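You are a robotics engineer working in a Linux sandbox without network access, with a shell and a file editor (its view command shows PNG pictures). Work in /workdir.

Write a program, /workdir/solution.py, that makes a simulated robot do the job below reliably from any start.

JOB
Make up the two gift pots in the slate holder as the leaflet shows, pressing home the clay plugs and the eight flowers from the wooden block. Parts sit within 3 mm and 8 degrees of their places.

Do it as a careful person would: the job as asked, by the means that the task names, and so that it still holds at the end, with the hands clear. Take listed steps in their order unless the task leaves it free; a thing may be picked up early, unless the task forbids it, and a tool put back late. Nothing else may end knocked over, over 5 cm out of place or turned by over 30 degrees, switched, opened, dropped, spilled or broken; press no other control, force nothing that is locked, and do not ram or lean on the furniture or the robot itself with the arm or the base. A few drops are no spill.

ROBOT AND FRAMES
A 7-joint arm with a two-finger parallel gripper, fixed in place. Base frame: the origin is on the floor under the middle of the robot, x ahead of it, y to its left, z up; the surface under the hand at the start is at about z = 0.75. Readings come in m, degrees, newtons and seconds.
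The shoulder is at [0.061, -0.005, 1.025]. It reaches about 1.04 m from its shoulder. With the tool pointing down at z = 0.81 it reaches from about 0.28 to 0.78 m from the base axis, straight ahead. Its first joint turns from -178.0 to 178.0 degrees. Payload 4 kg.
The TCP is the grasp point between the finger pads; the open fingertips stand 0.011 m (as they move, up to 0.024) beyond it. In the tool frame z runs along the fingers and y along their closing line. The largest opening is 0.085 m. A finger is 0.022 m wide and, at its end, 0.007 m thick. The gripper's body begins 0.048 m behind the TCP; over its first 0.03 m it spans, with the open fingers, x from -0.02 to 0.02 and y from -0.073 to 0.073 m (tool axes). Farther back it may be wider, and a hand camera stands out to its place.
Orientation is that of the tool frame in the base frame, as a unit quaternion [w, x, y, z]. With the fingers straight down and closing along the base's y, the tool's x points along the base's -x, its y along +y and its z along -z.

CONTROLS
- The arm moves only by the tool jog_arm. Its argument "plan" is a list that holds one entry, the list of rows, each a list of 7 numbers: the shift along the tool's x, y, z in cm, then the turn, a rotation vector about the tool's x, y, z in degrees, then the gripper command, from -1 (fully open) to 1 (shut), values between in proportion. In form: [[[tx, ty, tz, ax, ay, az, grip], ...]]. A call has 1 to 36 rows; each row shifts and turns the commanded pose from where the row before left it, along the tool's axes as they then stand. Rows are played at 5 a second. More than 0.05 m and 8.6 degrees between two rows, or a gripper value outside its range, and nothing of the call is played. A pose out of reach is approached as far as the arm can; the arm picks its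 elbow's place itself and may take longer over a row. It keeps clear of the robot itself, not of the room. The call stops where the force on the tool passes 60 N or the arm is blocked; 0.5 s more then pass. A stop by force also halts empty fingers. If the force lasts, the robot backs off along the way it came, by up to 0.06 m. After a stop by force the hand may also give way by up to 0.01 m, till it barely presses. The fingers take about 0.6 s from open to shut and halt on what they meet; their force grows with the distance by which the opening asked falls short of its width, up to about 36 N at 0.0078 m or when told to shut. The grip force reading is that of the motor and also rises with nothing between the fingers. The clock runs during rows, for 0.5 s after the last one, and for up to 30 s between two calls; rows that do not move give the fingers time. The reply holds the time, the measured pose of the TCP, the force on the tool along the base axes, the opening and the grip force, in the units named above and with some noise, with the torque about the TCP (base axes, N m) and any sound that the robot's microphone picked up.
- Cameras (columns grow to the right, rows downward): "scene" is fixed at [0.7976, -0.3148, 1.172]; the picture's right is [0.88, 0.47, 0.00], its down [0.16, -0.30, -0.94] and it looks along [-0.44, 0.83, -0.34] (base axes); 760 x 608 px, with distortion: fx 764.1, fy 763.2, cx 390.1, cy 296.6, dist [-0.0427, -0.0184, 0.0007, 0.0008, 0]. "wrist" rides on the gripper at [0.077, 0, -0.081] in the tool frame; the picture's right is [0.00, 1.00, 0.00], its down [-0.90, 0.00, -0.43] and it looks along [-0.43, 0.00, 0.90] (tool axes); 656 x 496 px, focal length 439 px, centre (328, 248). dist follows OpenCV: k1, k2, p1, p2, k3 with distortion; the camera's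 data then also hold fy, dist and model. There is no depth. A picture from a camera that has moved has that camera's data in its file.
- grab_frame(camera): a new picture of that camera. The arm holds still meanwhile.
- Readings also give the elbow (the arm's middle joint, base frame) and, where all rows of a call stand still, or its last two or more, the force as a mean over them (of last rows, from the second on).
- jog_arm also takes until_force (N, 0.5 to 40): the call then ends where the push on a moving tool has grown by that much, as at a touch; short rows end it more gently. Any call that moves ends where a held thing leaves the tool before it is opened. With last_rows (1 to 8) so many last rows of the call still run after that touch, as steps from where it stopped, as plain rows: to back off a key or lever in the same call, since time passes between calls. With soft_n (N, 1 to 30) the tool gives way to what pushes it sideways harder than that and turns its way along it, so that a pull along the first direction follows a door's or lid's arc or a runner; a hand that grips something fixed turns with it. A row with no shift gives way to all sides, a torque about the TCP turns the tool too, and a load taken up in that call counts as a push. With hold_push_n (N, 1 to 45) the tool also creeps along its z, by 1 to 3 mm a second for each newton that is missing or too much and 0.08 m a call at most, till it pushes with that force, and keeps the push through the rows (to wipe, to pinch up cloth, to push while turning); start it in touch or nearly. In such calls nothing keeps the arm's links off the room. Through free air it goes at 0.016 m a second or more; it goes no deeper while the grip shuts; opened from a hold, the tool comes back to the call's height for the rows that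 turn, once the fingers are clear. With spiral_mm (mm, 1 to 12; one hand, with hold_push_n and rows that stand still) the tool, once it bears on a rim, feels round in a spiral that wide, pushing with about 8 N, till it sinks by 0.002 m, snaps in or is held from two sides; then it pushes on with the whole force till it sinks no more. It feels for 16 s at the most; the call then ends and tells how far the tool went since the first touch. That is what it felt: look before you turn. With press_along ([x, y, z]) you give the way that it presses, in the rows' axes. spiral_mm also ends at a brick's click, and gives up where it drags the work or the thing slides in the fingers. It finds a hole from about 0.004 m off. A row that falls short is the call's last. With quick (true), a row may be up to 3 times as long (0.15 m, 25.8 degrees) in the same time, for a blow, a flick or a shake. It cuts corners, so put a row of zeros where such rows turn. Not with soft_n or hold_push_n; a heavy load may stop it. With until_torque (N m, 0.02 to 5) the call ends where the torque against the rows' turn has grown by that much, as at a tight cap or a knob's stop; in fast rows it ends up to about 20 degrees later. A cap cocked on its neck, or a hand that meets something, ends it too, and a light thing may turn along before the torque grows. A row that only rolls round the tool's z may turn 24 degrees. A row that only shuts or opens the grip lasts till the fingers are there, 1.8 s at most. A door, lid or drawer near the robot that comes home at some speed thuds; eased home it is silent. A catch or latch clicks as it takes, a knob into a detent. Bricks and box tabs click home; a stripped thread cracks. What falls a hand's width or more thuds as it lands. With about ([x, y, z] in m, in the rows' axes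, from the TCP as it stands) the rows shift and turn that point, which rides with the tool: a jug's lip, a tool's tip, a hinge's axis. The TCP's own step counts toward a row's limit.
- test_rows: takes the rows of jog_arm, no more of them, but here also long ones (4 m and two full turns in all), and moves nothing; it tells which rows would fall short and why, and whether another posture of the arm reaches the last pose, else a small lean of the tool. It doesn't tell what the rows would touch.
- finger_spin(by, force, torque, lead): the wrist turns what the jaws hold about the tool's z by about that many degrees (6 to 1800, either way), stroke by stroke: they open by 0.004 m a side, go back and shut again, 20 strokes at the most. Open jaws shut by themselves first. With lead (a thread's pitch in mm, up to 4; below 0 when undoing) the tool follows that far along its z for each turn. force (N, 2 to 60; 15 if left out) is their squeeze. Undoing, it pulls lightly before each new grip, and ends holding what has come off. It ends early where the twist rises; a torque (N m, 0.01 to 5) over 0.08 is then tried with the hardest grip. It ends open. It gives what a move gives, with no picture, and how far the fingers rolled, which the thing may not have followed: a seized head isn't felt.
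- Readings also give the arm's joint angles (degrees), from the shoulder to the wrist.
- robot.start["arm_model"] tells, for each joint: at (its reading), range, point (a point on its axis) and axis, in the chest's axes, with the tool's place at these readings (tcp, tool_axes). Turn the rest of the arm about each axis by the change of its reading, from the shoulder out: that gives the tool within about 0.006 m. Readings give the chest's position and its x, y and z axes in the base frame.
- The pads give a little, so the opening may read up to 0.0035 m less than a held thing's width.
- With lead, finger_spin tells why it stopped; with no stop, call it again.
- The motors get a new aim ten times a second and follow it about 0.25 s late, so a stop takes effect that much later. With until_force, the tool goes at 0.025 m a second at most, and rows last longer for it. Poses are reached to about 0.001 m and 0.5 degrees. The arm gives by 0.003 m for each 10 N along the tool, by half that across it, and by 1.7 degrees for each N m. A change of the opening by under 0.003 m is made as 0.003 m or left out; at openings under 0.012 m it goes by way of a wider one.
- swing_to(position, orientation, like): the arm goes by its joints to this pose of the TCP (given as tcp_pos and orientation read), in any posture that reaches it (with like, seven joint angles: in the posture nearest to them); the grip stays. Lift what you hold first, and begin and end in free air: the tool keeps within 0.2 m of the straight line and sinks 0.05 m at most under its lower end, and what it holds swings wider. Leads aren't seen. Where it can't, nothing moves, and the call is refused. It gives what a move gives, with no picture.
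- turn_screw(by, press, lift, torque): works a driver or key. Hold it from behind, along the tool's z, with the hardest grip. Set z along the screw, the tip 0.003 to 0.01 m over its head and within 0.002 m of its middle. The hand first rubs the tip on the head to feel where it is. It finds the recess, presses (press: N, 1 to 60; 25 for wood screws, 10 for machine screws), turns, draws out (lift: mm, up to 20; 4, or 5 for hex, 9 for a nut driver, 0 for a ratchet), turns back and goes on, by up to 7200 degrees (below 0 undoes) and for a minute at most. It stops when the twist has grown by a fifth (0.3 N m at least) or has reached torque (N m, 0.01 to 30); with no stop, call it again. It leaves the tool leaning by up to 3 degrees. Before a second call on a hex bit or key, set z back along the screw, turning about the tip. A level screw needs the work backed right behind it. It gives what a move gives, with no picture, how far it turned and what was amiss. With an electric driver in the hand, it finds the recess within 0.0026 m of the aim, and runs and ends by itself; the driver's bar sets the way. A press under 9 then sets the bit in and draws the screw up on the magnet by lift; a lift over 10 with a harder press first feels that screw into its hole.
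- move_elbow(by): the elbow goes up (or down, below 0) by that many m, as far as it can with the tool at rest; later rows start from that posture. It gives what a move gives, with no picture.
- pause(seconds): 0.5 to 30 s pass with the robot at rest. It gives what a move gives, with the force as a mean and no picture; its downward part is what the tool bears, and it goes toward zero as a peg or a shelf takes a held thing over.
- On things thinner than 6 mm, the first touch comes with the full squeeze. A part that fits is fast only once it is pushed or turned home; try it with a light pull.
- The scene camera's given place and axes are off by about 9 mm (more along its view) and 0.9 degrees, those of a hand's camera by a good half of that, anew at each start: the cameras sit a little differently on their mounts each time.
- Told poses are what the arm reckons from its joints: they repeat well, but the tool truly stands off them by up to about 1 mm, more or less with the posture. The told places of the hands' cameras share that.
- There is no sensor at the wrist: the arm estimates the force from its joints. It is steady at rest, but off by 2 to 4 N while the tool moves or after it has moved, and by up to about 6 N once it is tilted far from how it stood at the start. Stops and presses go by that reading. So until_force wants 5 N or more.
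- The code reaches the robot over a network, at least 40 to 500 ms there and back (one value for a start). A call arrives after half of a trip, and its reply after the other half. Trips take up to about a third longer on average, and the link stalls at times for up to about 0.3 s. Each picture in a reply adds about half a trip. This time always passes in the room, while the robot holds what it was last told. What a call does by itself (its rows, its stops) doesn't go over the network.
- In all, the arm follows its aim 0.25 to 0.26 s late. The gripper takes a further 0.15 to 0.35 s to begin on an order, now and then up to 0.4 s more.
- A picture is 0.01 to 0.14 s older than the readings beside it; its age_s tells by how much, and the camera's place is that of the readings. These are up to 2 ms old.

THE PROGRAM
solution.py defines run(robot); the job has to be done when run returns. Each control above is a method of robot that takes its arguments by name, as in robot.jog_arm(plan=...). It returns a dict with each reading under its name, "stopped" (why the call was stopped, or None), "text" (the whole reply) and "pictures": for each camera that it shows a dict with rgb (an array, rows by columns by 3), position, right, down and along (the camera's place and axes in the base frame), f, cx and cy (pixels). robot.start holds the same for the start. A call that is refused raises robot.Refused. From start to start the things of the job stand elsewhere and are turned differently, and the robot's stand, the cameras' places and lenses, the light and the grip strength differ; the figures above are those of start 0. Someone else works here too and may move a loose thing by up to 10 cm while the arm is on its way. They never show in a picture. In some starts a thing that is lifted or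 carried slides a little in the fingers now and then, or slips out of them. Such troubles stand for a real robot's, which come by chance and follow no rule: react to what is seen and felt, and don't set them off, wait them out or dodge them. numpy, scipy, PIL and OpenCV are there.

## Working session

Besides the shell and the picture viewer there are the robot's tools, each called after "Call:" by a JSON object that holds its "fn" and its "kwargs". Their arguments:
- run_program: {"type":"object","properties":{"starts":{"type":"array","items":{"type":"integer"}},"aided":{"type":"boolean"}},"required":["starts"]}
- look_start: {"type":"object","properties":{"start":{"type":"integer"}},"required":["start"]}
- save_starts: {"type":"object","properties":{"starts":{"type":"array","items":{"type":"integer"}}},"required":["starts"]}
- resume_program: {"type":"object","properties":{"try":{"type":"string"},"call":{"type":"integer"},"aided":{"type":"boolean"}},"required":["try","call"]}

Start 0 reads:
t: 0.0
tcp_pos: [0.3796, 0.2016, 1.0802]
orientation: [0.0, 0.0, 1.0, 0.0]
wrist_force: [0.0, 0.0, 0.0]
wrist_torque: [0.0, 0.0, 0.0]
gripper_width: 0.0851
gripper_force: 0.0
joint angles: [7.6, 11.3, -30.2, 89.2, 5.7, 81.0, 141.8]
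elbow: [0.1389, 0.0039, 1.438]
chest position: [0.0, -0.0, 1.0247]
chest axes: [[1.0, 0.0, 0.0], [0.0, 1.0, 0.0], [0.0, 0.0, 1.0]]
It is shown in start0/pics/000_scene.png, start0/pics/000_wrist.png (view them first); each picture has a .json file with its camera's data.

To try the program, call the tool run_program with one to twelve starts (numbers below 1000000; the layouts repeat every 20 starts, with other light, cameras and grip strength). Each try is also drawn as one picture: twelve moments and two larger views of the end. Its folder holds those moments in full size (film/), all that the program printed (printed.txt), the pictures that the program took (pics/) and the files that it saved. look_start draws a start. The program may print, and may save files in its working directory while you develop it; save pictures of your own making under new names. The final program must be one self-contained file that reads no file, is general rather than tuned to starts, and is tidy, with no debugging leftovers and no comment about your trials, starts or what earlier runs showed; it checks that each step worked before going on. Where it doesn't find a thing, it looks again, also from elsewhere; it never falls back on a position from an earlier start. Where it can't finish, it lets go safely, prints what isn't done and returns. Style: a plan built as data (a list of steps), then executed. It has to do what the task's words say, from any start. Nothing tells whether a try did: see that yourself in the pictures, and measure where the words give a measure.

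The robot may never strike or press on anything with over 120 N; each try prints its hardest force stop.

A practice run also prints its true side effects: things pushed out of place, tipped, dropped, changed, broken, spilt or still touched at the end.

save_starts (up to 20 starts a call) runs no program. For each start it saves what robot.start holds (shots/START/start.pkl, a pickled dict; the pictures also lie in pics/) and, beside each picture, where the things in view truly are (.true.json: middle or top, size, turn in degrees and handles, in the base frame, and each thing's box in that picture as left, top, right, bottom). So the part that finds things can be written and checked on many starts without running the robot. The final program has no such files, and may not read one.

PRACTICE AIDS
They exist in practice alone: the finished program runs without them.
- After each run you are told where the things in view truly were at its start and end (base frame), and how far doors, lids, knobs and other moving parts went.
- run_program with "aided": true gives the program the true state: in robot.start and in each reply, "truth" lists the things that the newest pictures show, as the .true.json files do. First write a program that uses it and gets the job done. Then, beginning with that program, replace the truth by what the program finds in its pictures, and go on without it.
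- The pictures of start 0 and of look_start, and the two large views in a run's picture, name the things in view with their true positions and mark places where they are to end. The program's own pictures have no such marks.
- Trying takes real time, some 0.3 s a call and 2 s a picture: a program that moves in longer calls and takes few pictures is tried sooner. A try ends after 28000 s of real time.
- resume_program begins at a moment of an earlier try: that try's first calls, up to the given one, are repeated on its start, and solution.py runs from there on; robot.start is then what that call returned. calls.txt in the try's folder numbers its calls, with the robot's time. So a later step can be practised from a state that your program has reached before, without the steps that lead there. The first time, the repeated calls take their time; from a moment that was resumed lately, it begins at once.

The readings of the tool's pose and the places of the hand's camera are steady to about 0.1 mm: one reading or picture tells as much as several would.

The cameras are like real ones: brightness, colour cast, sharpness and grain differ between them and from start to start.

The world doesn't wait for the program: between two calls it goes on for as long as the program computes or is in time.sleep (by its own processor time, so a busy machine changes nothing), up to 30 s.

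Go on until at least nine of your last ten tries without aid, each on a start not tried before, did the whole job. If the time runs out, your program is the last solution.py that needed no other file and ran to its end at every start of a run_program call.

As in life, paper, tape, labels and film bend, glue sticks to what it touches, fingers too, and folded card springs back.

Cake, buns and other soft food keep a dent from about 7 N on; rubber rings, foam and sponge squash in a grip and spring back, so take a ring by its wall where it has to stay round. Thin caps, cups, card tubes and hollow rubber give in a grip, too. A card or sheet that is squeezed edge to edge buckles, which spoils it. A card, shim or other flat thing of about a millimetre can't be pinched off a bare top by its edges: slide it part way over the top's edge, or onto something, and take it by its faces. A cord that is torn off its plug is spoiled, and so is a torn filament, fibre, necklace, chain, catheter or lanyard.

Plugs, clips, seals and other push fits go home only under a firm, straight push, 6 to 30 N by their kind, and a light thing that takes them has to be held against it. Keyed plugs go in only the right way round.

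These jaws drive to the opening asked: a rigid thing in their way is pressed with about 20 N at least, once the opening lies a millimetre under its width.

```bash
cd /workdir; ls -laR . | head -50; cat start0/pics/*.json; nproc; free -g; python3 -c "import cv2, scipy, numpy, sys; print(cv2.__version__, scipy.__version__, numpy.__version__, sys.version)"
```

```text
.:
total 16
drwxr-xr-x  4 agent agent 4096 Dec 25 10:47 .
drwxr-xr-x 22 root  root  4096 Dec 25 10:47 ..
drwxr-xr-x  2 agent agent 4096 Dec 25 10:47 pics
drwxr-xr-x  3 agent agent 4096 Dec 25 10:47 start0

./pics:
total 8
drwxr-xr-x 2 agent agent 4096 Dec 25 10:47 .
drwxr-xr-x 4 agent agent 4096 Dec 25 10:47 ..

./start0:
total 12
drwxr-xr-x 3 agent agent 4096 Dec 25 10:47 .
drwxr-xr-x 4 agent agent 4096 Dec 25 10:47 ..
drwxr-xr-x 2 agent agent 4096 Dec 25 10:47 pics

./start0/pics:
total 1148
drwxr-xr-x 2 agent agent   4096 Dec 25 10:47 .
drwxr-xr-x 3 agent agent   4096 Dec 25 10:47 ..
-rw-r--r-- 1 agent agent    276 Jan  1  1970 000_scene.json
-rw-r--r-- 1 agent agent 705040 Jan  1  1970 000_scene.png
-rw-r--r-- 1 agent agent    195 Jan  1  1970 000_wrist.json
-rw-r--r-- 1 agent agent 446899 Jan  1  1970 000_wrist.png
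{"position": [0.7976, -0.3148, 1.172], "right": [0.8822, 0.4708, 0.0], "down": [0.1602, -0.3003, -0.9403], "along": [-0.4427, 0.8296, -0.3403], "f": 764.1, "cx": 390.1, "cy": 296.6, "fy": 763.2, "dist": [-0.0427, -0.0184, 0.0007, 0.0008, 0], "model": "radial", "age_s": 0.107}{"position": [0.3033, 0.2015, 1.1618], "right": [0.0014, 1.0, 0.0002], "down": [0.9019, -0.0013, 0.4319], "along": [0.4319, -0.0004, -0.9019], "f": 438.8, "cx": 328.0, "cy": 248.0, "age_s": 0.03}2
               total        used        free      shared  buff/cache   available
Mem:               3           0           3           0           0           3
Swap:              0           0           0
4.12.0 1.16.1 2.3.5 3.13.15 (main, Aug  5 2026, 12:25:43) [GCC 15.3.0]
```

View /workdir/start0/pics/000_scene.png

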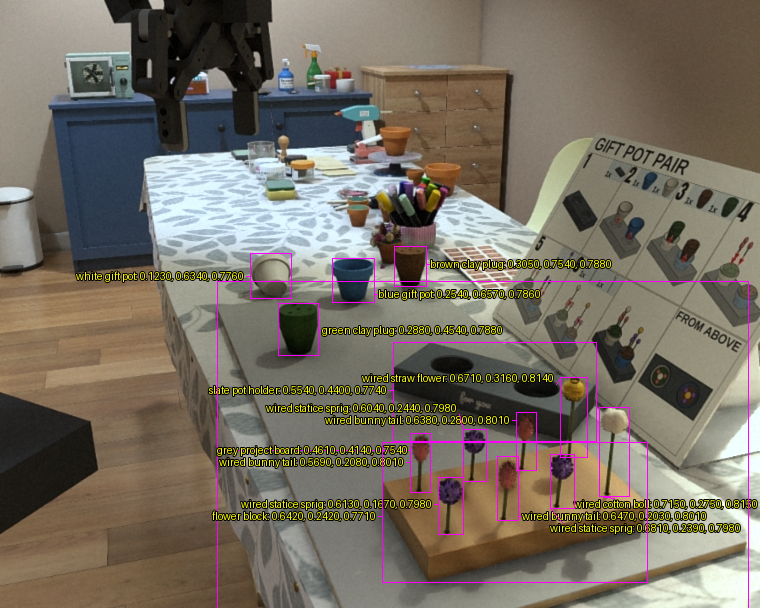

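View /workdir/start0/pics/000_wrist.png

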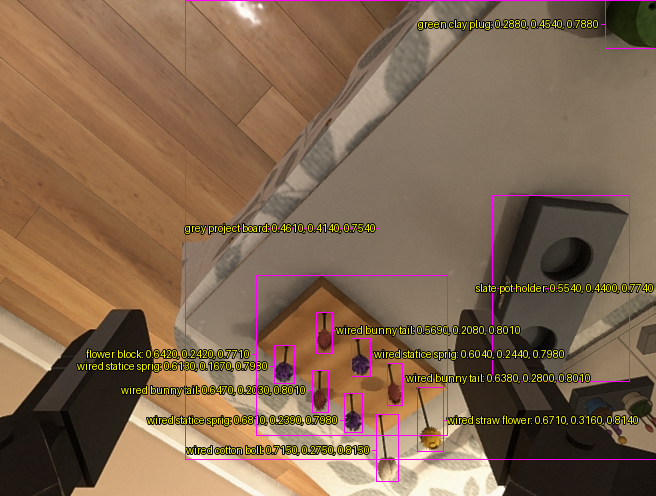

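Call:
{"fn": "save_starts", "kwargs": {"starts": [0,1,2,3,4,5,6,7,8,9,10,11,12,13,14,15,16,17,18,19]}}

```text
shots/0: start.pkl, pics/000_scene.true.json, pics/000_wrist.true.json
shots/1: start.pkl, pics/000_scene.true.json, pics/000_wrist.true.json
shots/2: start.pkl, pics/000_scene.true.json, pics/000_wrist.true.json
shots/3: start.pkl, pics/000_scene.true.json, pics/000_wrist.true.json
shots/4: start.pkl, pics/000_scene.true.json, pics/000_wrist.true.json
shots/5: start.pkl, pics/000_scene.true.json, pics/000_wrist.true.json
shots/6: start.pkl, pics/000_scene.true.json, pics/000_wrist.true.json
shots/7: start.pkl, pics/000_scene.true.json, pics/000_wrist.true.json
shots/8: start.pkl, pics/000_scene.true.json, pics/000_wrist.true.json
shots/9: start.pkl, pics/000_scene.true.json, pics/000_wrist.true.json
shots/10: start.pkl, pics/000_scene.true.json, pics/000_wrist.true.json
shots/11: start.pkl, pics/000_scene.true.json, pics/000_wrist.true.json
shots/12: start.pkl, pics/000_scene.true.json, pics/000_wrist.true.json
shots/13: start.pkl, pics/000_scene.true.json, pics/000_wrist.true.json
shots/14: start.pkl, pics/000_scene.true.json, pics/000_wrist.true.json
shots/15: start.pkl, pics/000_scene.true.json, pics/000_wrist.true.json
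shots/16: start.pkl, pics/000_scene.true.json, pics/000_wrist.true.json
shots/17: start.pkl, pics/000_scene.true.json, pics/000_wrist.true.json
shots/18: start.pkl, pics/000_scene.true.json, pics/000_wrist.true.json
shots/19: start.pkl, pics/000_scene.true.json, pics/000_wrist.true.json
```

```bash
cd /workdir; ls -R shots/0; cat shots/0/pics/000_scene.true.json; echo; python3 -c "
import pickle
s=pickle.load(open('shots/0/start.pkl','rb'))
for k,v in s.items():
    if k=='pictures':
        for c,p in v.items(): print(c,{a:(b if a!='rgb' else b.shape) for a,b in p.items()})
    else: print(k,v)
"
```

```text
shots/0:
pics
start.pkl

shots/0/pics:
000_scene.json
000_scene.png
000_scene.true.json
000_wrist.json
000_wrist.png
000_wrist.true.json
{"time_s": 0.0, "things": [{"name": "slate pot holder", "centre": [0.554, 0.44, 0.774], "size": [0.21, 0.084, 0.03], "yaw": -6.0, "tilt": 0, "foot_top_z": [0.759, 0.789], "box": [393, 342, 596, 441]}, {"name": "white gift pot", "centre": [0.123, 0.634, 0.776], "size": [0.064, 0.064, 0.054], "yaw": -173.0, "tilt": 72, "foot_top_z": [0.727, 0.824], "box": [250, 253, 291, 298]}, {"name": "blue gift pot", "centre": [0.254, 0.657, 0.786], "size": [0.064, 0.064, 0.054], "yaw": 122.0, "tilt": 0, "foot_top_z": [0.759, 0.813], "box": [332, 258, 374, 302]}, {"name": "green clay plug", "centre": [0.288, 0.454, 0.788], "size": [0.049, 0.049, 0.057], "yaw": -130.0, "tilt": 0, "foot_top_z": [0.759, 0.816], "box": [278, 303, 318, 355]}, {"name": "wired bunny tail", "centre": [0.569, 0.208, 0.801], "size": [0.014, 0.014, 0.073], "yaw": -44.0, "tilt": 1, "foot_top_z": [0.764, 0.837], "box": [410, 433, 430, 492]}, {"name": "wired bunny tail", "centre": [0.647, 0.203, 0.801], "size": [0.014, 0.014, 0.073], "yaw": -44.0, "tilt": 1, "foot_top_z": [0.764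, 0.837], "box": [497, 456, 518, 520]}, {"name": "wired bunny tail", "centre": [0.638, 0.28, 0.801], "size": [0.014, 0.014, 0.073], "yaw": -44.0, "tilt": 1, "foot_top_z": [0.764, 0.837], "box": [516, 412, 536, 470]}, {"name": "wired cotton boll", "centre": [0.715, 0.275, 0.815], "size": [0.022, 0.022, 0.102], "yaw": -43.0, "tilt": 1, "foot_top_z": [0.764, 0.867], "box": [599, 407, 629, 496]}, {"name": "brown clay plug", "centre": [0.305, 0.754, 0.788], "size": [0.049, 0.049, 0.057], "yaw": 83.0, "tilt": 0, "foot_top_z": [0.759, 0.816], "box": [394, 246, 426, 286]}, {"name": "wired statice sprig", "centre": [0.613, 0.167, 0.798], "size": [0.016, 0.016, 0.068], "yaw": -44.0, "tilt": 1, "foot_top_z": [0.764, 0.832], "box": [438, 477, 463, 534]}, {"name": "wired statice sprig", "centre": [0.604, 0.244, 0.798], "size": [0.016, 0.016, 0.068], "yaw": -44.0, "tilt": 1, "foot_top_z": [0.764, 0.832], "box": [463, 429, 486, 481]}, {"name": "wired statice sprig", "centre": [0.681, 0.239, 0.798], "size": [0.016, 0.016, 0.068], "yaw": -44.0, "tilt": 1, "foot_top_z": [0.764, 0.832], "box": [550, 454, 574, 508]}, {"name": "wired straw flower", "centre": [0.671, 0.316, 0.814], "size": [0.022, 0.022, 0.101], "yaw": -44.0, "tilt": 1, "foot_top_z": [0.764, 0.865], "box": [560, 377, 587, 457]}, {"name": "grey project board", "centre": [0.461, 0.414, 0.754], "size": [0.7, 0.34, 0.009], "yaw": -44.0, "tilt": 0, "foot_top_z": [0.75, 0.759], "box": [217, 281, 748, 615]}, {"name": "flower block", "centre": [0.642, 0.242, 0.771], "size": [0.104, 0.2, 0.025], "yaw": -44.0, "tilt": 0, "foot_top_z": [0.759, 0.784], "box": [382, 442, 647, 582]}]}
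stopped None
text t: 0.0
tcp_pos: [0.3796, 0.2016, 1.0802]
orientation: [0.0, 0.0, 1.0, 0.0]
wrist_force: [0.0, 0.0, 0.0]
wrist_torque: [0.0, 0.0, 0.0]
gripper_width: 0.0851
gripper_force: 0.0
joint angles: [7.6, 11.3, -30.2, 89.2, 5.7, 81.0, 141.8]
elbow: [0.1389, 0.0039, 1.438]
chest position: [0.0, -0.0, 1.0247]
chest axes: [[1.0, 0.0, 0.0], [0.0, 1.0, 0.0], [0.0, 0.0, 1.0]]
t 0.0
tcp_pos [0.3796, 0.2016, 1.0802]
orientation [0.0, 0.0, 1.0, 0.0]
wrist_force [0.0, 0.0, 0.0]
wrist_torque [0.0, 0.0, 0.0]
gripper_width 0.0851
gripper_force 0.0
joint angles [7.6, 11.3, -30.2, 89.2, 5.7, 81.0, 141.8]
elbow [0.1389, 0.0039, 1.438]
chest position [0.0, -0.0, 1.0247]
chest axes [[1.0, 0.0, 0.0], [0.0, 1.0, 0.0], [0.0, 0.0, 1.0]]
scene {'position': array([ 0.7976, -0.3148,  1.172 ]), 'right': array([0.8822, 0.4708, 0.    ]), 'down': array([ 0.1602, -0.3003, -0.9403]), 'along': array([-0.4427,  0.8296, -0.3403]), 'f': 764.1, 'cx': 390.1, 'cy': 296.6, 'fy': 763.2, 'dist': array([-0.0427, -0.0184,  0.0007,  0.0008,  0.    ]), 'model': 'radial', 'age_s': 0.107, 'rgb': (608, 760, 3)}
wrist {'position': array([0.3033, 0.2015, 1.1618]), 'right': array([1.4e-03, 1.0e+00, 2.0e-04]), 'down': array([ 0.9019, -0.0013,  0.4319]), 'along': array([ 4.319e-01, -4.000e-04, -9.019e-01]), 'f': 438.8, 'cx': 328.0, 'cy': 248.0, 'age_s': 0.03, 'rgb': (496, 656, 3)}
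arm_model {'at': [7.57, 11.27, -30.17, 89.23, 5.71, 80.99, 141.82], 'range': [[-175.0, 175.0], [-126.0, 126.0], [-175.0, 175.0], [2.0, 145.0], [-175.0, 175.0], [-117.0, 117.0], [-175.0, 175.0]], 'point': [[0.06, 0.0, -0.1284], [0.0607, -0.0053, 0.0], [0.1023, -0.0062, 0.2063], [0.1392, 0.0042, 0.4133], [0.2973, 0.1365, 0.3814], [0.3795, 0.2012, 0.3649], [0.3795, 0.2015, 0.1975]], 'axis': [[0.0, 0.0, 1.0], [-0.1318, 0.9913, 0.0], [-0.1938, -0.0258, -0.9807], [-0.6025, 0.792, 0.0983], [-0.7768, -0.6102, 0.1558], [-0.6178, 0.7864, -0.0001], [-0.0007, -0.0004, 1.0]], 'slides': [False, False, False, False, False, False, False], 'tcp': [0.3796, 0.2015, 0.0554], 'tool_axes': [[-1.0, 0.0005, -0.0007], [0.0005, 1.0, 0.0004], [0.0007, 0.0004, -1.0]]}
```

```bash
cd /workdir; mkdir -p v; python3 -c "
import pickle,cv2,numpy as np
for g in range(5):
    ims=[]
    for i in range(4*g,4*g+4):
        s=pickle.load(open(f'shots/{i}/start.pkl','rb'))
        im=s['pictures']['scene']['rgb'][:,:,::-1].copy()
        im=cv2.resize(im,(760,608))
        cv2.putText(im,str(i),(10,30),0,1,(0,255,255),2)
        ims.append(im)
    cv2.imwrite(f'v/sc{g}.png',np.vstack([np.hstack(ims[:2]),np.hstack(ims[2:])]))
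"
```

```text
(no output)
```

View /workdir/v/sc0.png

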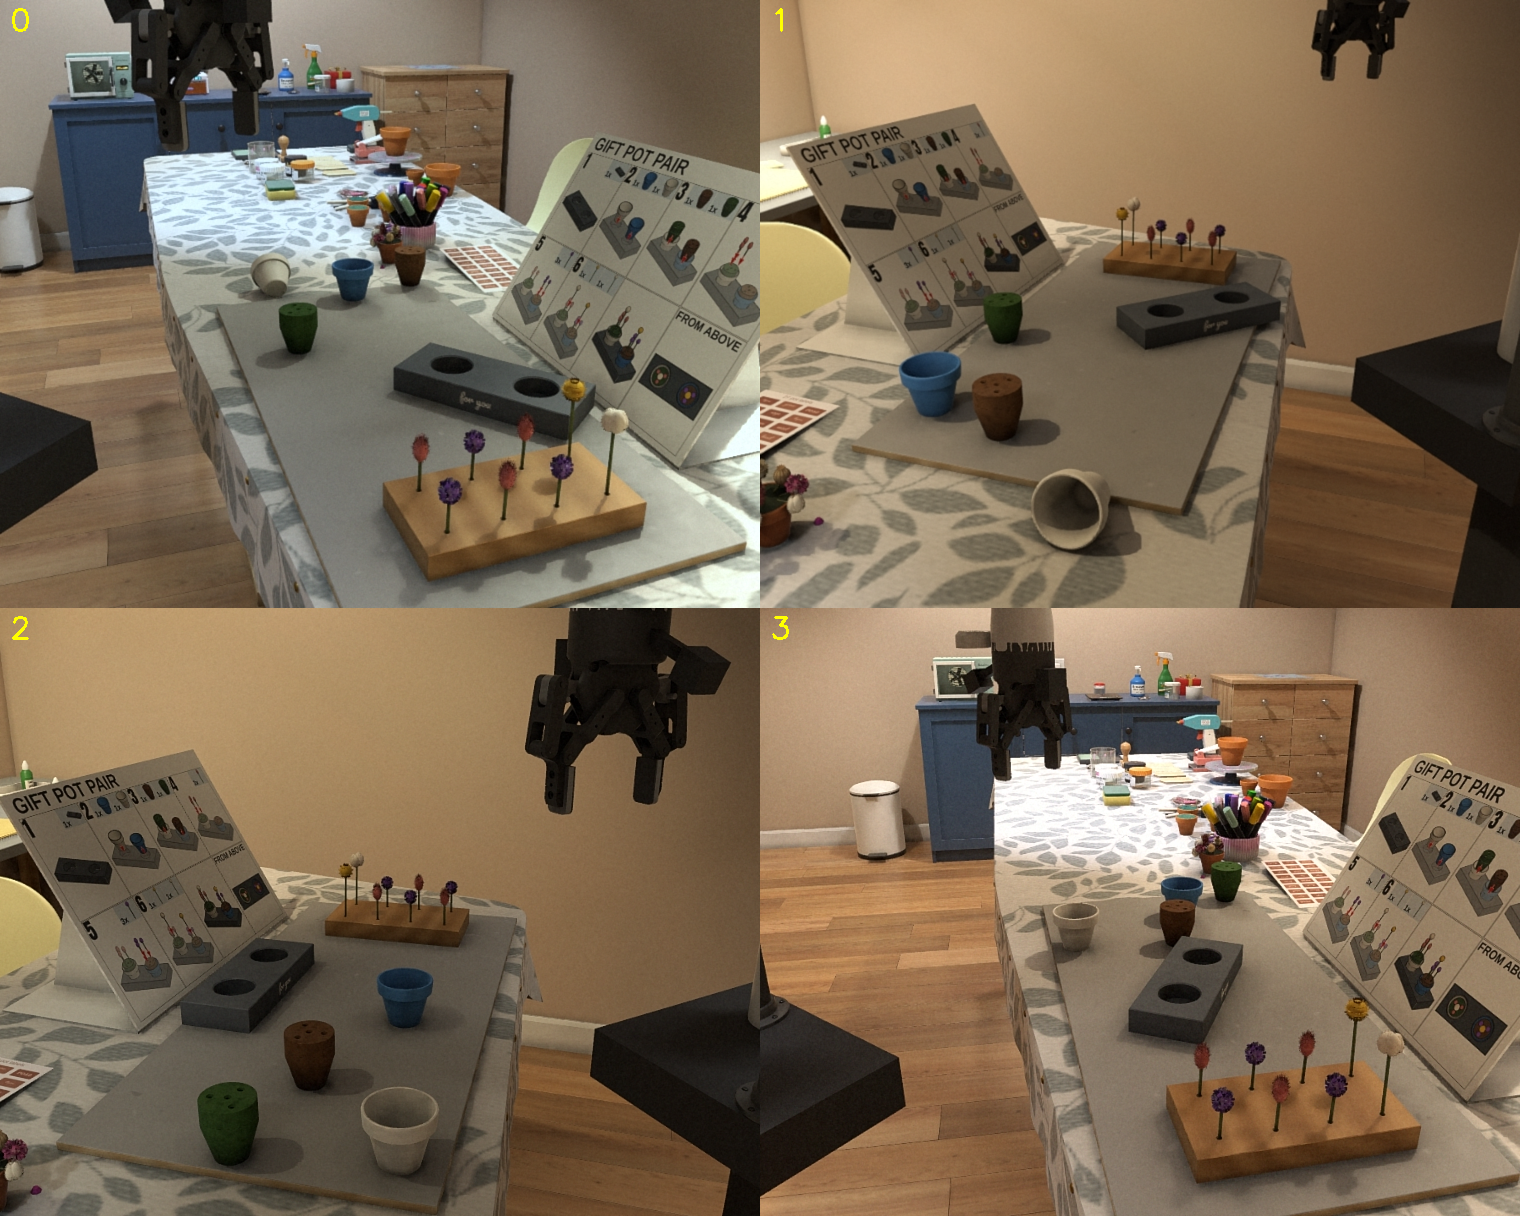

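View /workdir/v/sc1.png

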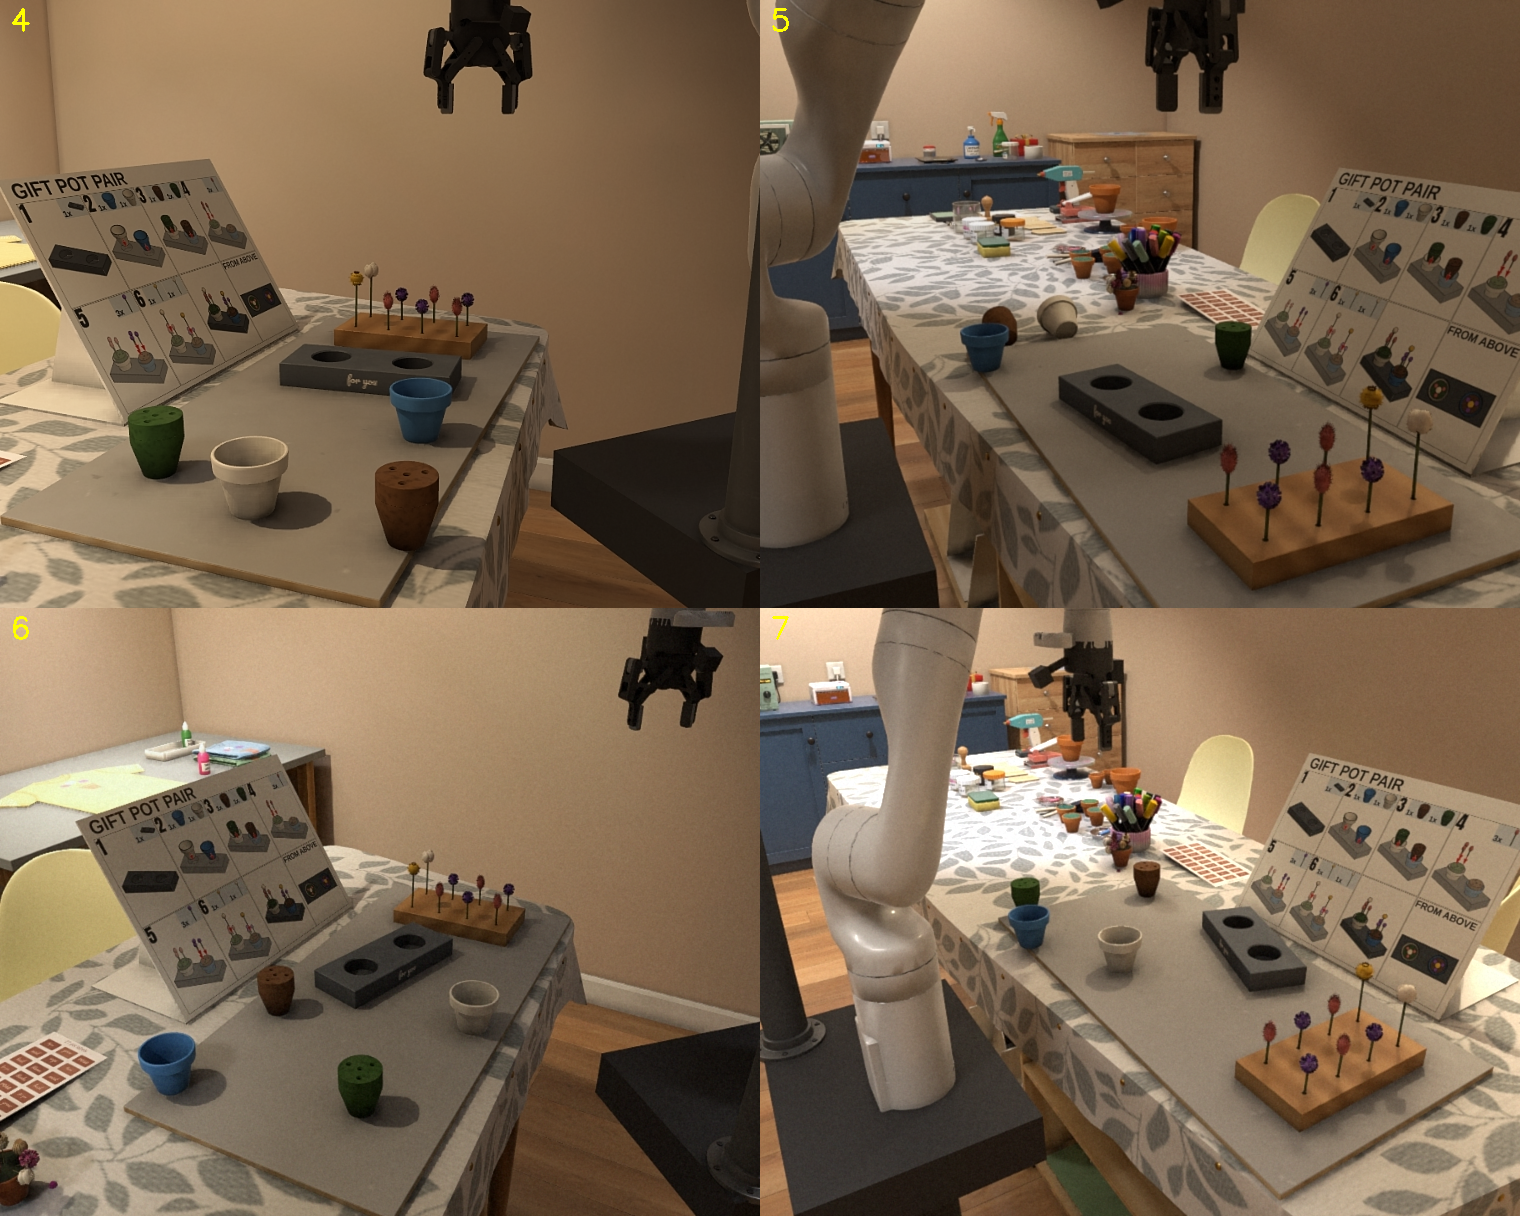

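```bash
cd /workdir; python3 -c "
import json,pickle,numpy as np
for i in range(20):
    T={}
    for c in ['scene','wrist']:
        for t in json.load(open(f'shots/{i}/pics/000_{c}.true.json'))['things']:
            T[(t['name'],tuple(t['centre']))]=t
    s=pickle.load(open(f'shots/{i}/start.pkl','rb'))
    print('==',i,s['tcp_pos'],s['orientation'],s['pictures']['scene']['position'],s['pictures']['scene']['along'], s['arm_model']['point'][1], s['chest position'])
    for k,t in sorted(T.items()):
        if 'wired' in t['name']: continue
        print('   ',t['name'],t['centre'],t['size'],t['yaw'],t['tilt'])
    print('    ',[k[0][6:11] for k in sorted(T) if 'wired' in k[0]])
"
```

```text
== 0 [0.3796, 0.2016, 1.0802] [0.0, 0.0, 1.0, 0.0] [ 0.7976 -0.3148  1.172 ] [-0.4427  0.8296 -0.3403] [0.0607, -0.0053, 0.0] [0.0, -0.0, 1.0247]
    blue gift pot [0.254, 0.657, 0.786] [0.064, 0.064, 0.054] 122.0 0
    brown clay plug [0.305, 0.754, 0.788] [0.049, 0.049, 0.057] 83.0 0
    flower block [0.642, 0.242, 0.771] [0.104, 0.2, 0.025] -44.0 0
    green clay plug [0.288, 0.454, 0.788] [0.049, 0.049, 0.057] -130.0 0
    grey project board [0.461, 0.414, 0.754] [0.7, 0.34, 0.009] -44.0 0
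    slate pot holder [0.554, 0.44, 0.774] [0.21, 0.084, 0.03] -6.0 0
    white gift pot [0.123, 0.634, 0.776] [0.064, 0.064, 0.054] -173.0 72
     ['bunny', 'bunny', 'bunny', 'cotto', 'stati', 'stati', 'stati', 'straw']
== 1 [0.4494, 0.0143, 1.0711] [0.0, 0.0, 1.0, 0.0] [-0.4759  0.8367  1.1691] [ 0.8366 -0.4201 -0.3515] [0.0643, 0.0032, 0.0] [-0.0, 0.0001, 1.0247]
    blue gift pot [0.245, 0.734, 0.786] [0.064, 0.064, 0.054] 124.0 0
    brown clay plug [0.165, 0.684, 0.788] [0.049, 0.049, 0.057] 134.0 0
    flower block [0.531, 0.289, 0.771] [0.104, 0.2, 0.025] -43.0 0
    green clay plug [0.382, 0.615, 0.788] [0.049, 0.049, 0.057] 64.0 0
    slate pot holder [0.316, 0.362, 0.774] [0.21, 0.084, 0.03] -89.0 0
    white gift pot [0.008, 0.662, 0.776] [0.064, 0.064, 0.054] -158.0 72
     ['bunny', 'bunny', 'bunny', 'cotto', 'stati', 'stati', 'stati', 'straw']
== 2 [0.0152, 0.3755, 1.0581] [0.0, 0.0, 1.0, 0.0] [-0.4486  0.8315  1.1692] [ 0.8324 -0.448  -0.3262] [0.0653, 0.0005, 0.0] [0.0001, -0.0001, 1.0247]
    blue gift pot [0.257, 0.421, 0.786] [0.064, 0.064, 0.054] 134.0 0
    brown clay plug [0.182, 0.569, 0.788] [0.049, 0.049, 0.057] 80.0 0
    green clay plug [0.106, 0.675, 0.788] [0.049, 0.049, 0.057] -94.0 0
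    slate pot holder [0.416, 0.547, 0.774] [0.21, 0.084, 0.03] -43.0 0
    white gift pot [0.032, 0.554, 0.786] [0.064, 0.064, 0.054] -166.0 0
     ['bunny', 'bunny', 'bunny', 'cotto', 'stati', 'stati', 'stati', 'straw']
== 3 [0.1198, 0.4882, 1.012] [0.0, 0.0, 1.0, 0.0] [ 0.7743 -0.2032  1.194 ] [-0.5104  0.7786 -0.3651] [0.0653, -0.0006, 0.0] [-0.0002, -0.0001, 1.0247]
    blue gift pot [0.222, 0.702, 0.786] [0.064, 0.064, 0.054] 40.0 0
    brown clay plug [0.27, 0.612, 0.788] [0.049, 0.049, 0.057] -46.0 0
    green clay plug [0.242, 0.806, 0.788] [0.049, 0.049, 0.057] -52.0 0
    grey project board [0.385, 0.498, 0.754] [0.7, 0.34, 0.009] -44.0 0
    slate pot holder [0.365, 0.491, 0.774] [0.21, 0.084, 0.03] 106.0 0
    white gift pot [0.162, 0.523, 0.786] [0.064, 0.064, 0.054] 64.0 0
     ['bunny', 'bunny', 'bunny', 'cotto', 'stati', 'stati', 'stati', 'straw']
== 4 [0.4468, 0.1502, 1.0957] [0.0, 0.0, 1.0, -0.001] [-0.4559  0.6886  1.0821] [ 0.888  -0.4016 -0.2241] [0.0593, -0.0053, 0.0] [0.0, 0.0002, 1.0249]
    blue gift pot [0.216, 0.345, 0.786] [0.064, 0.064, 0.054] -116.0 0
    brown clay plug [0.038, 0.446, 0.788] [0.049, 0.049, 0.057] -129.0 0
    flower block [0.527, 0.205, 0.771] [0.104, 0.2, 0.025] -44.0 0
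    green clay plug [0.24, 0.605, 0.788] [0.049, 0.049, 0.057] -126.0 0
    grey project board [0.346, 0.377, 0.754] [0.7, 0.34, 0.009] -44.0 0
    slate pot holder [0.393, 0.325, 0.774] [0.21, 0.084, 0.03] -129.0 0
    white gift pot [0.136, 0.543, 0.786] [0.064, 0.064, 0.054] -163.0 0
     ['bunny', 'bunny', 'bunny', 'cotto', 'stati', 'stati', 'stati', 'straw']
== 5 [0.4524, -0.01, 1.1118] [0.001, 0.001, 1.0, 0.0] [ 0.0812 -0.72    1.112 ] [ 0.4208  0.8716 -0.2515] [0.0645, 0.003, 0.0] [0.0001, 0.0001, 1.0247]
    blue gift pot [0.309, 0.287, 0.786] [0.064, 0.064, 0.054] -60.0 0
    brown clay plug [0.365, 0.412, 0.772] [0.049, 0.049, 0.057] -108.0 74
    flower block [0.468, -0.232, 0.771] [0.104, 0.2, 0.025] -90.0 0
    gift pot pair leaflet [0.765, 0.0, 0.883] [0.42, 0.193, 0.265] -90.0 0
    green clay plug [0.613, 0.154, 0.788] [0.049, 0.049, 0.057] 151.0 0
    grey project board [0.469, 0.018, 0.754] [0.7, 0.34, 0.009] -90.0 0
    slate pot holder [0.419, 0.043, 0.774] [0.21, 0.084, 0.03] -82.0 0
    white gift pot [0.456, 0.404, 0.776] [0.064, 0.064, 0.054] 180.0 72
     ['bunny', 'bunny', 'bunny', 'cotto', 'stati', 'stati', 'stati', 'straw']
== 6 [0.4595, -0.016, 1.0996] [0.0, 0.001, 1.0, 0.0] [-0.4568  0.666   1.2957] [ 0.8649 -0.2493 -0.4357] [0.0644, 0.0031, 0.0] [-0.0, 0.0002, 1.0247]
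    blue gift pot [0.226, 0.745, 0.786] [0.064, 0.064, 0.054] 81.0 0
    brown clay plug [0.348, 0.605, 0.788] [0.049, 0.049, 0.057] -138.0 0
    flower block [0.534, 0.271, 0.771] [0.104, 0.2, 0.025] -42.0 0
    green clay plug [0.128, 0.542, 0.788] [0.049, 0.049, 0.057] 12.0 0
    slate pot holder [0.411, 0.435, 0.774] [0.21, 0.084, 0.03] -59.0 0
    white gift pot [0.239, 0.365, 0.786] [0.064, 0.064, 0.054] 133.0 0
     ['bunny', 'bunny', 'bunny', 'cotto', 'stati', 'stati', 'stati', 'straw']
== 7 [0.4599, 0.29, 1.0531] [0.001, 0.001, 1.0, 0.001] [-0.0473 -0.6489  1.2476] [ 0.4902  0.7703 -0.4078] [0.0627, -0.0047, 0.0] [-0.0001, 0.0, 1.0249]
    blue gift pot [0.304, 0.219, 0.786] [0.064, 0.064, 0.054] 112.0 0
    brown clay plug [0.563, 0.285, 0.788] [0.049, 0.049, 0.057] 45.0 0
    green clay plug [0.345, 0.329, 0.788] [0.049, 0.049, 0.057] -60.0 0
    seed head [0.606, 0.446, 0.794] [0.014, 0.018, 0.031] 180.0 0
    slate pot holder [0.573, 0.009, 0.774] [0.21, 0.084, 0.03] -109.0 0
    statice sprig [0.591, 0.449, 0.793] [0.022, 0.016, 0.029] 180.0 0
    straw flower [0.62, 0.454, 0.799] [0.015, 0.014, 0.041] 180.0 0
    white gift pot [0.385, 0.079, 0.786] [0.064, 0.064, 0.054] -131.0 0
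     ['bunny', 'bunny', 'bunny', 'cotto', 'stati', 'stati', 'stati', 'straw']
== 8 [0.1623, 0.4299, 1.0169] [0.0, 0.0, 1.0, 0.001] [-0.3662  0.8287  1.1669] [ 0.7972 -0.5053 -0.3304] [0.0652, -0.0013, 0.0] [0.0, 0.0, 1.0247]
    blue gift pot [0.242, 0.373, 0.786] [0.064, 0.064, 0.054] -72.0 0
    brown clay plug [0.086, 0.559, 0.788] [0.049, 0.049, 0.057] 136.0 0
    green clay plug [0.262, 0.517, 0.788] [0.049, 0.049, 0.057] 156.0 0
    grey project board [0.407, 0.393, 0.754] [0.7, 0.34, 0.009] -45.0 0
    slate pot holder [0.448, 0.384, 0.774] [0.21, 0.084, 0.03] -35.0 0
    small cotton boll [0.161, 0.811, 0.788] [0.024, 0.014, 0.019] -135.0 0
    statice sprig [0.171, 0.806, 0.793] [0.022, 0.016, 0.029] -135.0 0
    white gift pot [0.446, 0.564, 0.786] [0.064, 0.064, 0.054] -28.0 0
     ['bunny', 'bunny', 'bunny', 'cotto', 'stati', 'stati', 'stati', 'straw']
== 9 [0.0491, 0.4571, 1.0173] [0.0, 0.0, 1.0, 0.0] [-0.5782  0.5789  1.1926] [ 0.9243 -0.157  -0.3478] [0.0654, 0.0, 0.0] [-0.0, -0.0001, 1.0247]
    blue gift pot [0.187, 0.738, 0.786] [0.064, 0.064, 0.054] 38.0 0
    brown clay plug [0.214, 0.445, 0.788] [0.049, 0.049, 0.057] 65.0 0
    flower block [0.403, 0.345, 0.771] [0.104, 0.2, 0.025] -45.0 0
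    green clay plug [0.109, 0.498, 0.788] [0.049, 0.049, 0.057] -42.0 0
    grey project board [0.226, 0.522, 0.754] [0.7, 0.34, 0.009] -45.0 0
    slate pot holder [0.255, 0.55, 0.774] [0.21, 0.084, 0.03] -45.0 0
    white gift pot [0.026, 0.618, 0.786] [0.064, 0.064, 0.054] -4.0 0
     ['bunny', 'bunny', 'bunny', 'cotto', 'stati', 'stati', 'stati', 'straw']
== 10 [-0.0167, 0.4813, 1.0148] [0.0, 0.0, 1.0, 0.001] [ 0.3914 -0.2771  1.2015] [-0.1226  0.9277 -0.3525] [0.0654, 0.0005, 0.0] [0.0001, -0.0002, 1.0248]
    blue gift pot [0.404, 0.653, 0.786] [0.064, 0.064, 0.054] 7.0 0
    brown clay plug [0.413, 0.432, 0.788] [0.049, 0.049, 0.057] 127.0 0
    green clay plug [0.31, 0.439, 0.788] [0.049, 0.049, 0.057] 112.0 0
    grey project board [0.315, 0.543, 0.754] [0.7, 0.34, 0.009] -41.0 0
    slate pot holder [0.236, 0.546, 0.774] [0.21, 0.084, 0.03] 40.0 0
    white gift pot [0.008, 0.685, 0.786] [0.064, 0.064, 0.054] -174.0 0
     ['bunny', 'bunny', 'bunny', 'cotto', 'stati', 'stati', 'stati', 'straw']
== 11 [0.222, 0.3987, 1.0523] [0.001, 0.001, 1.0, 0.002] [ 0.628  -0.3567  1.1693] [-0.3701  0.869  -0.3283] [0.0649, -0.0021, 0.0] [0.0, 0.0001, 1.0249]
    blue gift pot [0.188, 0.694, 0.786] [0.064, 0.064, 0.054] -86.0 0
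    brown clay plug [-0.004, 0.511, 0.788] [0.049, 0.049, 0.057] 30.0 0
    flower block [0.503, 0.227, 0.771] [0.104, 0.2, 0.025] -45.0 0
    gift pot pair leaflet [0.576, 0.576, 0.883] [0.42, 0.193, 0.265] -45.0 0
    green clay plug [0.087, 0.656, 0.788] [0.049, 0.049, 0.057] 14.0 0
    grey project board [0.325, 0.403, 0.754] [0.7, 0.34, 0.009] -45.0 0
    slate pot holder [0.405, 0.438, 0.774] [0.21, 0.084, 0.03] 90.0 0
    white gift pot [0.246, 0.306, 0.786] [0.064, 0.064, 0.054] 150.0 0
     ['bunny', 'bunny', 'bunny', 'cotto', 'stati', 'stati', 'stati', 'straw']
== 12 [0.3755, 0.1868, 1.1188] [-0.001, -0.001, 1.0, -0.001] [ 0.5065 -0.4078  1.1592] [-0.2928  0.9034 -0.3133] [0.06, -0.0054, 0.0] [-0.0001, 0.0, 1.0247]
    blue gift pot [0.277, 0.703, 0.786] [0.064, 0.064, 0.054] -94.0 0
    brown clay plug [0.176, 0.543, 0.788] [0.049, 0.049, 0.057] -82.0 0
    flower block [0.518, 0.228, 0.771] [0.104, 0.2, 0.025] -45.0 0
    green clay plug [0.125, 0.387, 0.788] [0.049, 0.049, 0.057] -130.0 0
    grey project board [0.34, 0.403, 0.754] [0.7, 0.34, 0.009] -45.0 0
    slate pot holder [0.37, 0.398, 0.774] [0.21, 0.084, 0.03] -34.0 0
    white gift pot [0.03, 0.657, 0.776] [0.064, 0.064, 0.054] -154.0 72
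     ['bunny', 'bunny', 'bunny', 'cotto', 'stati', 'stati', 'stati', 'straw']
== 13 [0.4372, 0.1431, 1.1104] [0.0, 0.0, 1.0, 0.0] [ 0.0823 -0.5945  1.2502] [ 0.4036  0.8062 -0.4326] [0.0594, -0.0053, 0.0] [-0.0001, -0.0001, 1.0247]
    blue gift pot [0.32, 0.383, 0.786] [0.064, 0.064, 0.054] -167.0 0
    brown clay plug [0.597, 0.164, 0.788] [0.049, 0.049, 0.057] 132.0 0
    flower block [0.475, -0.147, 0.771] [0.104, 0.2, 0.025] -90.0 0
    gift pot pair leaflet [0.765, 0.05, 0.883] [0.42, 0.193, 0.265] -90.0 0
    green clay plug [0.477, 0.253, 0.788] [0.049, 0.049, 0.057] 180.0 0
    grey project board [0.476, 0.103, 0.754] [0.7, 0.34, 0.009] -90.0 0
    slate pot holder [0.382, 0.053, 0.774] [0.21, 0.084, 0.03] -75.0 0
    white gift pot [0.457, 0.391, 0.786] [0.064, 0.064, 0.054] 165.0 0
     ['bunny', 'bunny', 'bunny', 'cotto', 'stati', 'stati', 'stati', 'straw']
== 14 [0.3579, 0.3443, 1.0326] [0.0, -0.001, 1.0, 0.0] [-0.4763  0.4809  1.2144] [ 0.9213 -0.1306 -0.3662] [0.0641, -0.0035, 0.0] [-0.0002, 0.0001, 1.0249]
    blue gift pot [0.332, 0.677, 0.786] [0.064, 0.064, 0.054] -70.0 0
    brown clay plug [0.161, 0.559, 0.788] [0.049, 0.049, 0.057] -9.0 0
    flower block [0.611, 0.2, 0.771] [0.104, 0.2, 0.025] -43.0 0
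    gift pot pair leaflet [0.647, 0.576, 0.883] [0.42, 0.193, 0.265] -45.0 0
    green clay plug [0.112, 0.488, 0.788] [0.049, 0.049, 0.057] -142.0 0
    grey project board [0.429, 0.372, 0.754] [0.7, 0.34, 0.009] -43.0 0
    slate pot holder [0.494, 0.302, 0.774] [0.21, 0.084, 0.03] -115.0 0
    white gift pot [0.348, 0.34, 0.786] [0.064, 0.064, 0.054] -102.0 0
     ['bunny', 'bunny', 'bunny', 'cotto', 'stati', 'stati', 'stati', 'straw']
== 15 [0.4601, 0.0027, 1.066] [0.001, 0.0, 1.0, 0.0] [-0.0879 -0.644   1.1565] [ 0.6128  0.7325 -0.2964] [0.056, -0.0036, 0.0] [-0.0001, 0.0, 1.0248]
    blue gift pot [0.334, 0.171, 0.786] [0.064, 0.064, 0.054] 172.0 0
    brown clay plug [0.612, 0.145, 0.788] [0.049, 0.049, 0.057] 178.0 0
    flower block [0.465, -0.26, 0.771] [0.104, 0.2, 0.025] -90.0 0
    gift pot pair leaflet [0.757, -0.043, 0.883] [0.42, 0.193, 0.265] -91.0 0
    green clay plug [0.432, 0.081, 0.788] [0.049, 0.049, 0.057] -178.0 0
    grey project board [0.465, -0.01, 0.754] [0.7, 0.34, 0.009] -90.0 0
    slate pot holder [0.454, -0.075, 0.774] [0.21, 0.084, 0.03] -151.0 0
    white gift pot [0.526, 0.393, 0.776] [0.064, 0.064, 0.054] 111.0 72
     ['bunny', 'bunny', 'bunny', 'cotto', 'stati', 'stati', 'stati', 'straw']
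== 16 [0.4229, 0.1812, 1.0877] [0.0, 0.0, 1.0, 0.0] [ 0.3623 -0.3904  1.2022] [-0.0733  0.9342 -0.3491] [0.0603, -0.0054, 0.0] [0.0001, 0.0001, 1.0248]
    blue gift pot [0.062, 0.703, 0.786] [0.064, 0.064, 0.054] -88.0 0
    brown clay plug [0.126, 0.45, 0.788] [0.049, 0.049, 0.057] -96.0 0
    flower block [0.472, 0.266, 0.771] [0.104, 0.2, 0.025] -42.0 0
    green clay plug [0.266, 0.375, 0.788] [0.049, 0.049, 0.057] -137.0 0
    grey project board [0.286, 0.434, 0.754] [0.7, 0.34, 0.009] -42.0 0
    slate pot holder [0.313, 0.464, 0.774] [0.21, 0.084, 0.03] -42.0 0
    white gift pot [0.308, 0.616, 0.786] [0.064, 0.064, 0.054] -47.0 0
     ['bunny', 'bunny', 'bunny', 'cotto', 'stati', 'stati', 'stati', 'straw']
== 17 [0.4462, 0.0949, 1.1198] [0.0, 0.0, 1.0, 0.0] [-0.5645  0.7269  1.1604] [ 0.8928 -0.312  -0.3248] [0.0572, -0.0046, 0.0] [0.0001, -0.0001, 1.0246]
    blue gift pot [0.22, 0.749, 0.786] [0.064, 0.064, 0.054] 36.0 0
    brown clay plug [-0.018, 0.69, 0.788] [0.049, 0.049, 0.057] 19.0 0
    flower block [0.463, 0.334, 0.771] [0.104, 0.2, 0.025] -43.0 0
    green clay plug [0.213, 0.362, 0.788] [0.049, 0.049, 0.057] -126.0 0
    slate pot holder [0.19, 0.515, 0.774] [0.21, 0.084, 0.03] 31.0 0
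    white gift pot [0.324, 0.632, 0.786] [0.064, 0.064, 0.054] 96.0 0
     ['bunny', 'bunny', 'bunny', 'cotto', 'stati', 'stati', 'stati', 'straw']
== 18 [0.0073, 0.46, 1.0116] [0.0, 0.0, 1.0, 0.001] [-0.4098  0.8852  1.0657] [ 0.814  -0.5491 -0.1896] [0.0653, 0.0005, 0.0] [-0.0, 0.0002, 1.0246]
    blue gift pot [0.165, 0.667, 0.786] [0.064, 0.064, 0.054] -50.0 0
    brown clay plug [0.248, 0.372, 0.788] [0.049, 0.049, 0.057] 17.0 0
    green clay plug [0.397, 0.526, 0.788] [0.049, 0.049, 0.057] -104.0 0
    grey project board [0.273, 0.444, 0.754] [0.7, 0.34, 0.009] -41.0 0
    slate pot holder [0.237, 0.515, 0.774] [0.21, 0.084, 0.03] -122.0 0
    white gift pot [0.006, 0.483, 0.786] [0.064, 0.064, 0.054] -145.0 0
     ['bunny', 'bunny', 'bunny', 'cotto', 'stati', 'stati', 'stati', 'straw']
== 19 [0.4993, -0.2149, 1.0448] [0.0, 0.0, 1.0, 0.0] [-0.1185 -0.6298  1.0882] [ 0.6636  0.7209 -0.2   ] [0.0595, -0.0054, 0.0] [-0.0, 0.0001, 1.0248]
    blue gift pot [0.35, 0.031, 0.786] [0.064, 0.064, 0.054] -106.0 0
    brown clay plug [0.298, 0.267, 0.788] [0.049, 0.049, 0.057] 165.0 0
    flower block [0.472, -0.231, 0.771] [0.104, 0.2, 0.025] -86.0 0
    gift pot pair leaflet [0.762, -0.06, 0.883] [0.42, 0.193, 0.265] -90.0 0
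    green clay plug [0.342, 0.12, 0.788] [0.049, 0.049, 0.057] -136.0 0
    grey project board [0.456, 0.019, 0.754] [0.7, 0.34, 0.009] -86.0 0
    slate pot holder [0.469, 0.04, 0.774] [0.21, 0.084, 0.03] 81.0 0
    white gift pot [0.453, 0.346, 0.786] [0.064, 0.064, 0.054] 99.0 0
     ['bunny', 'bunny', 'bunny', 'cotto', 'stati', 'stati', 'stati', 'straw']
```

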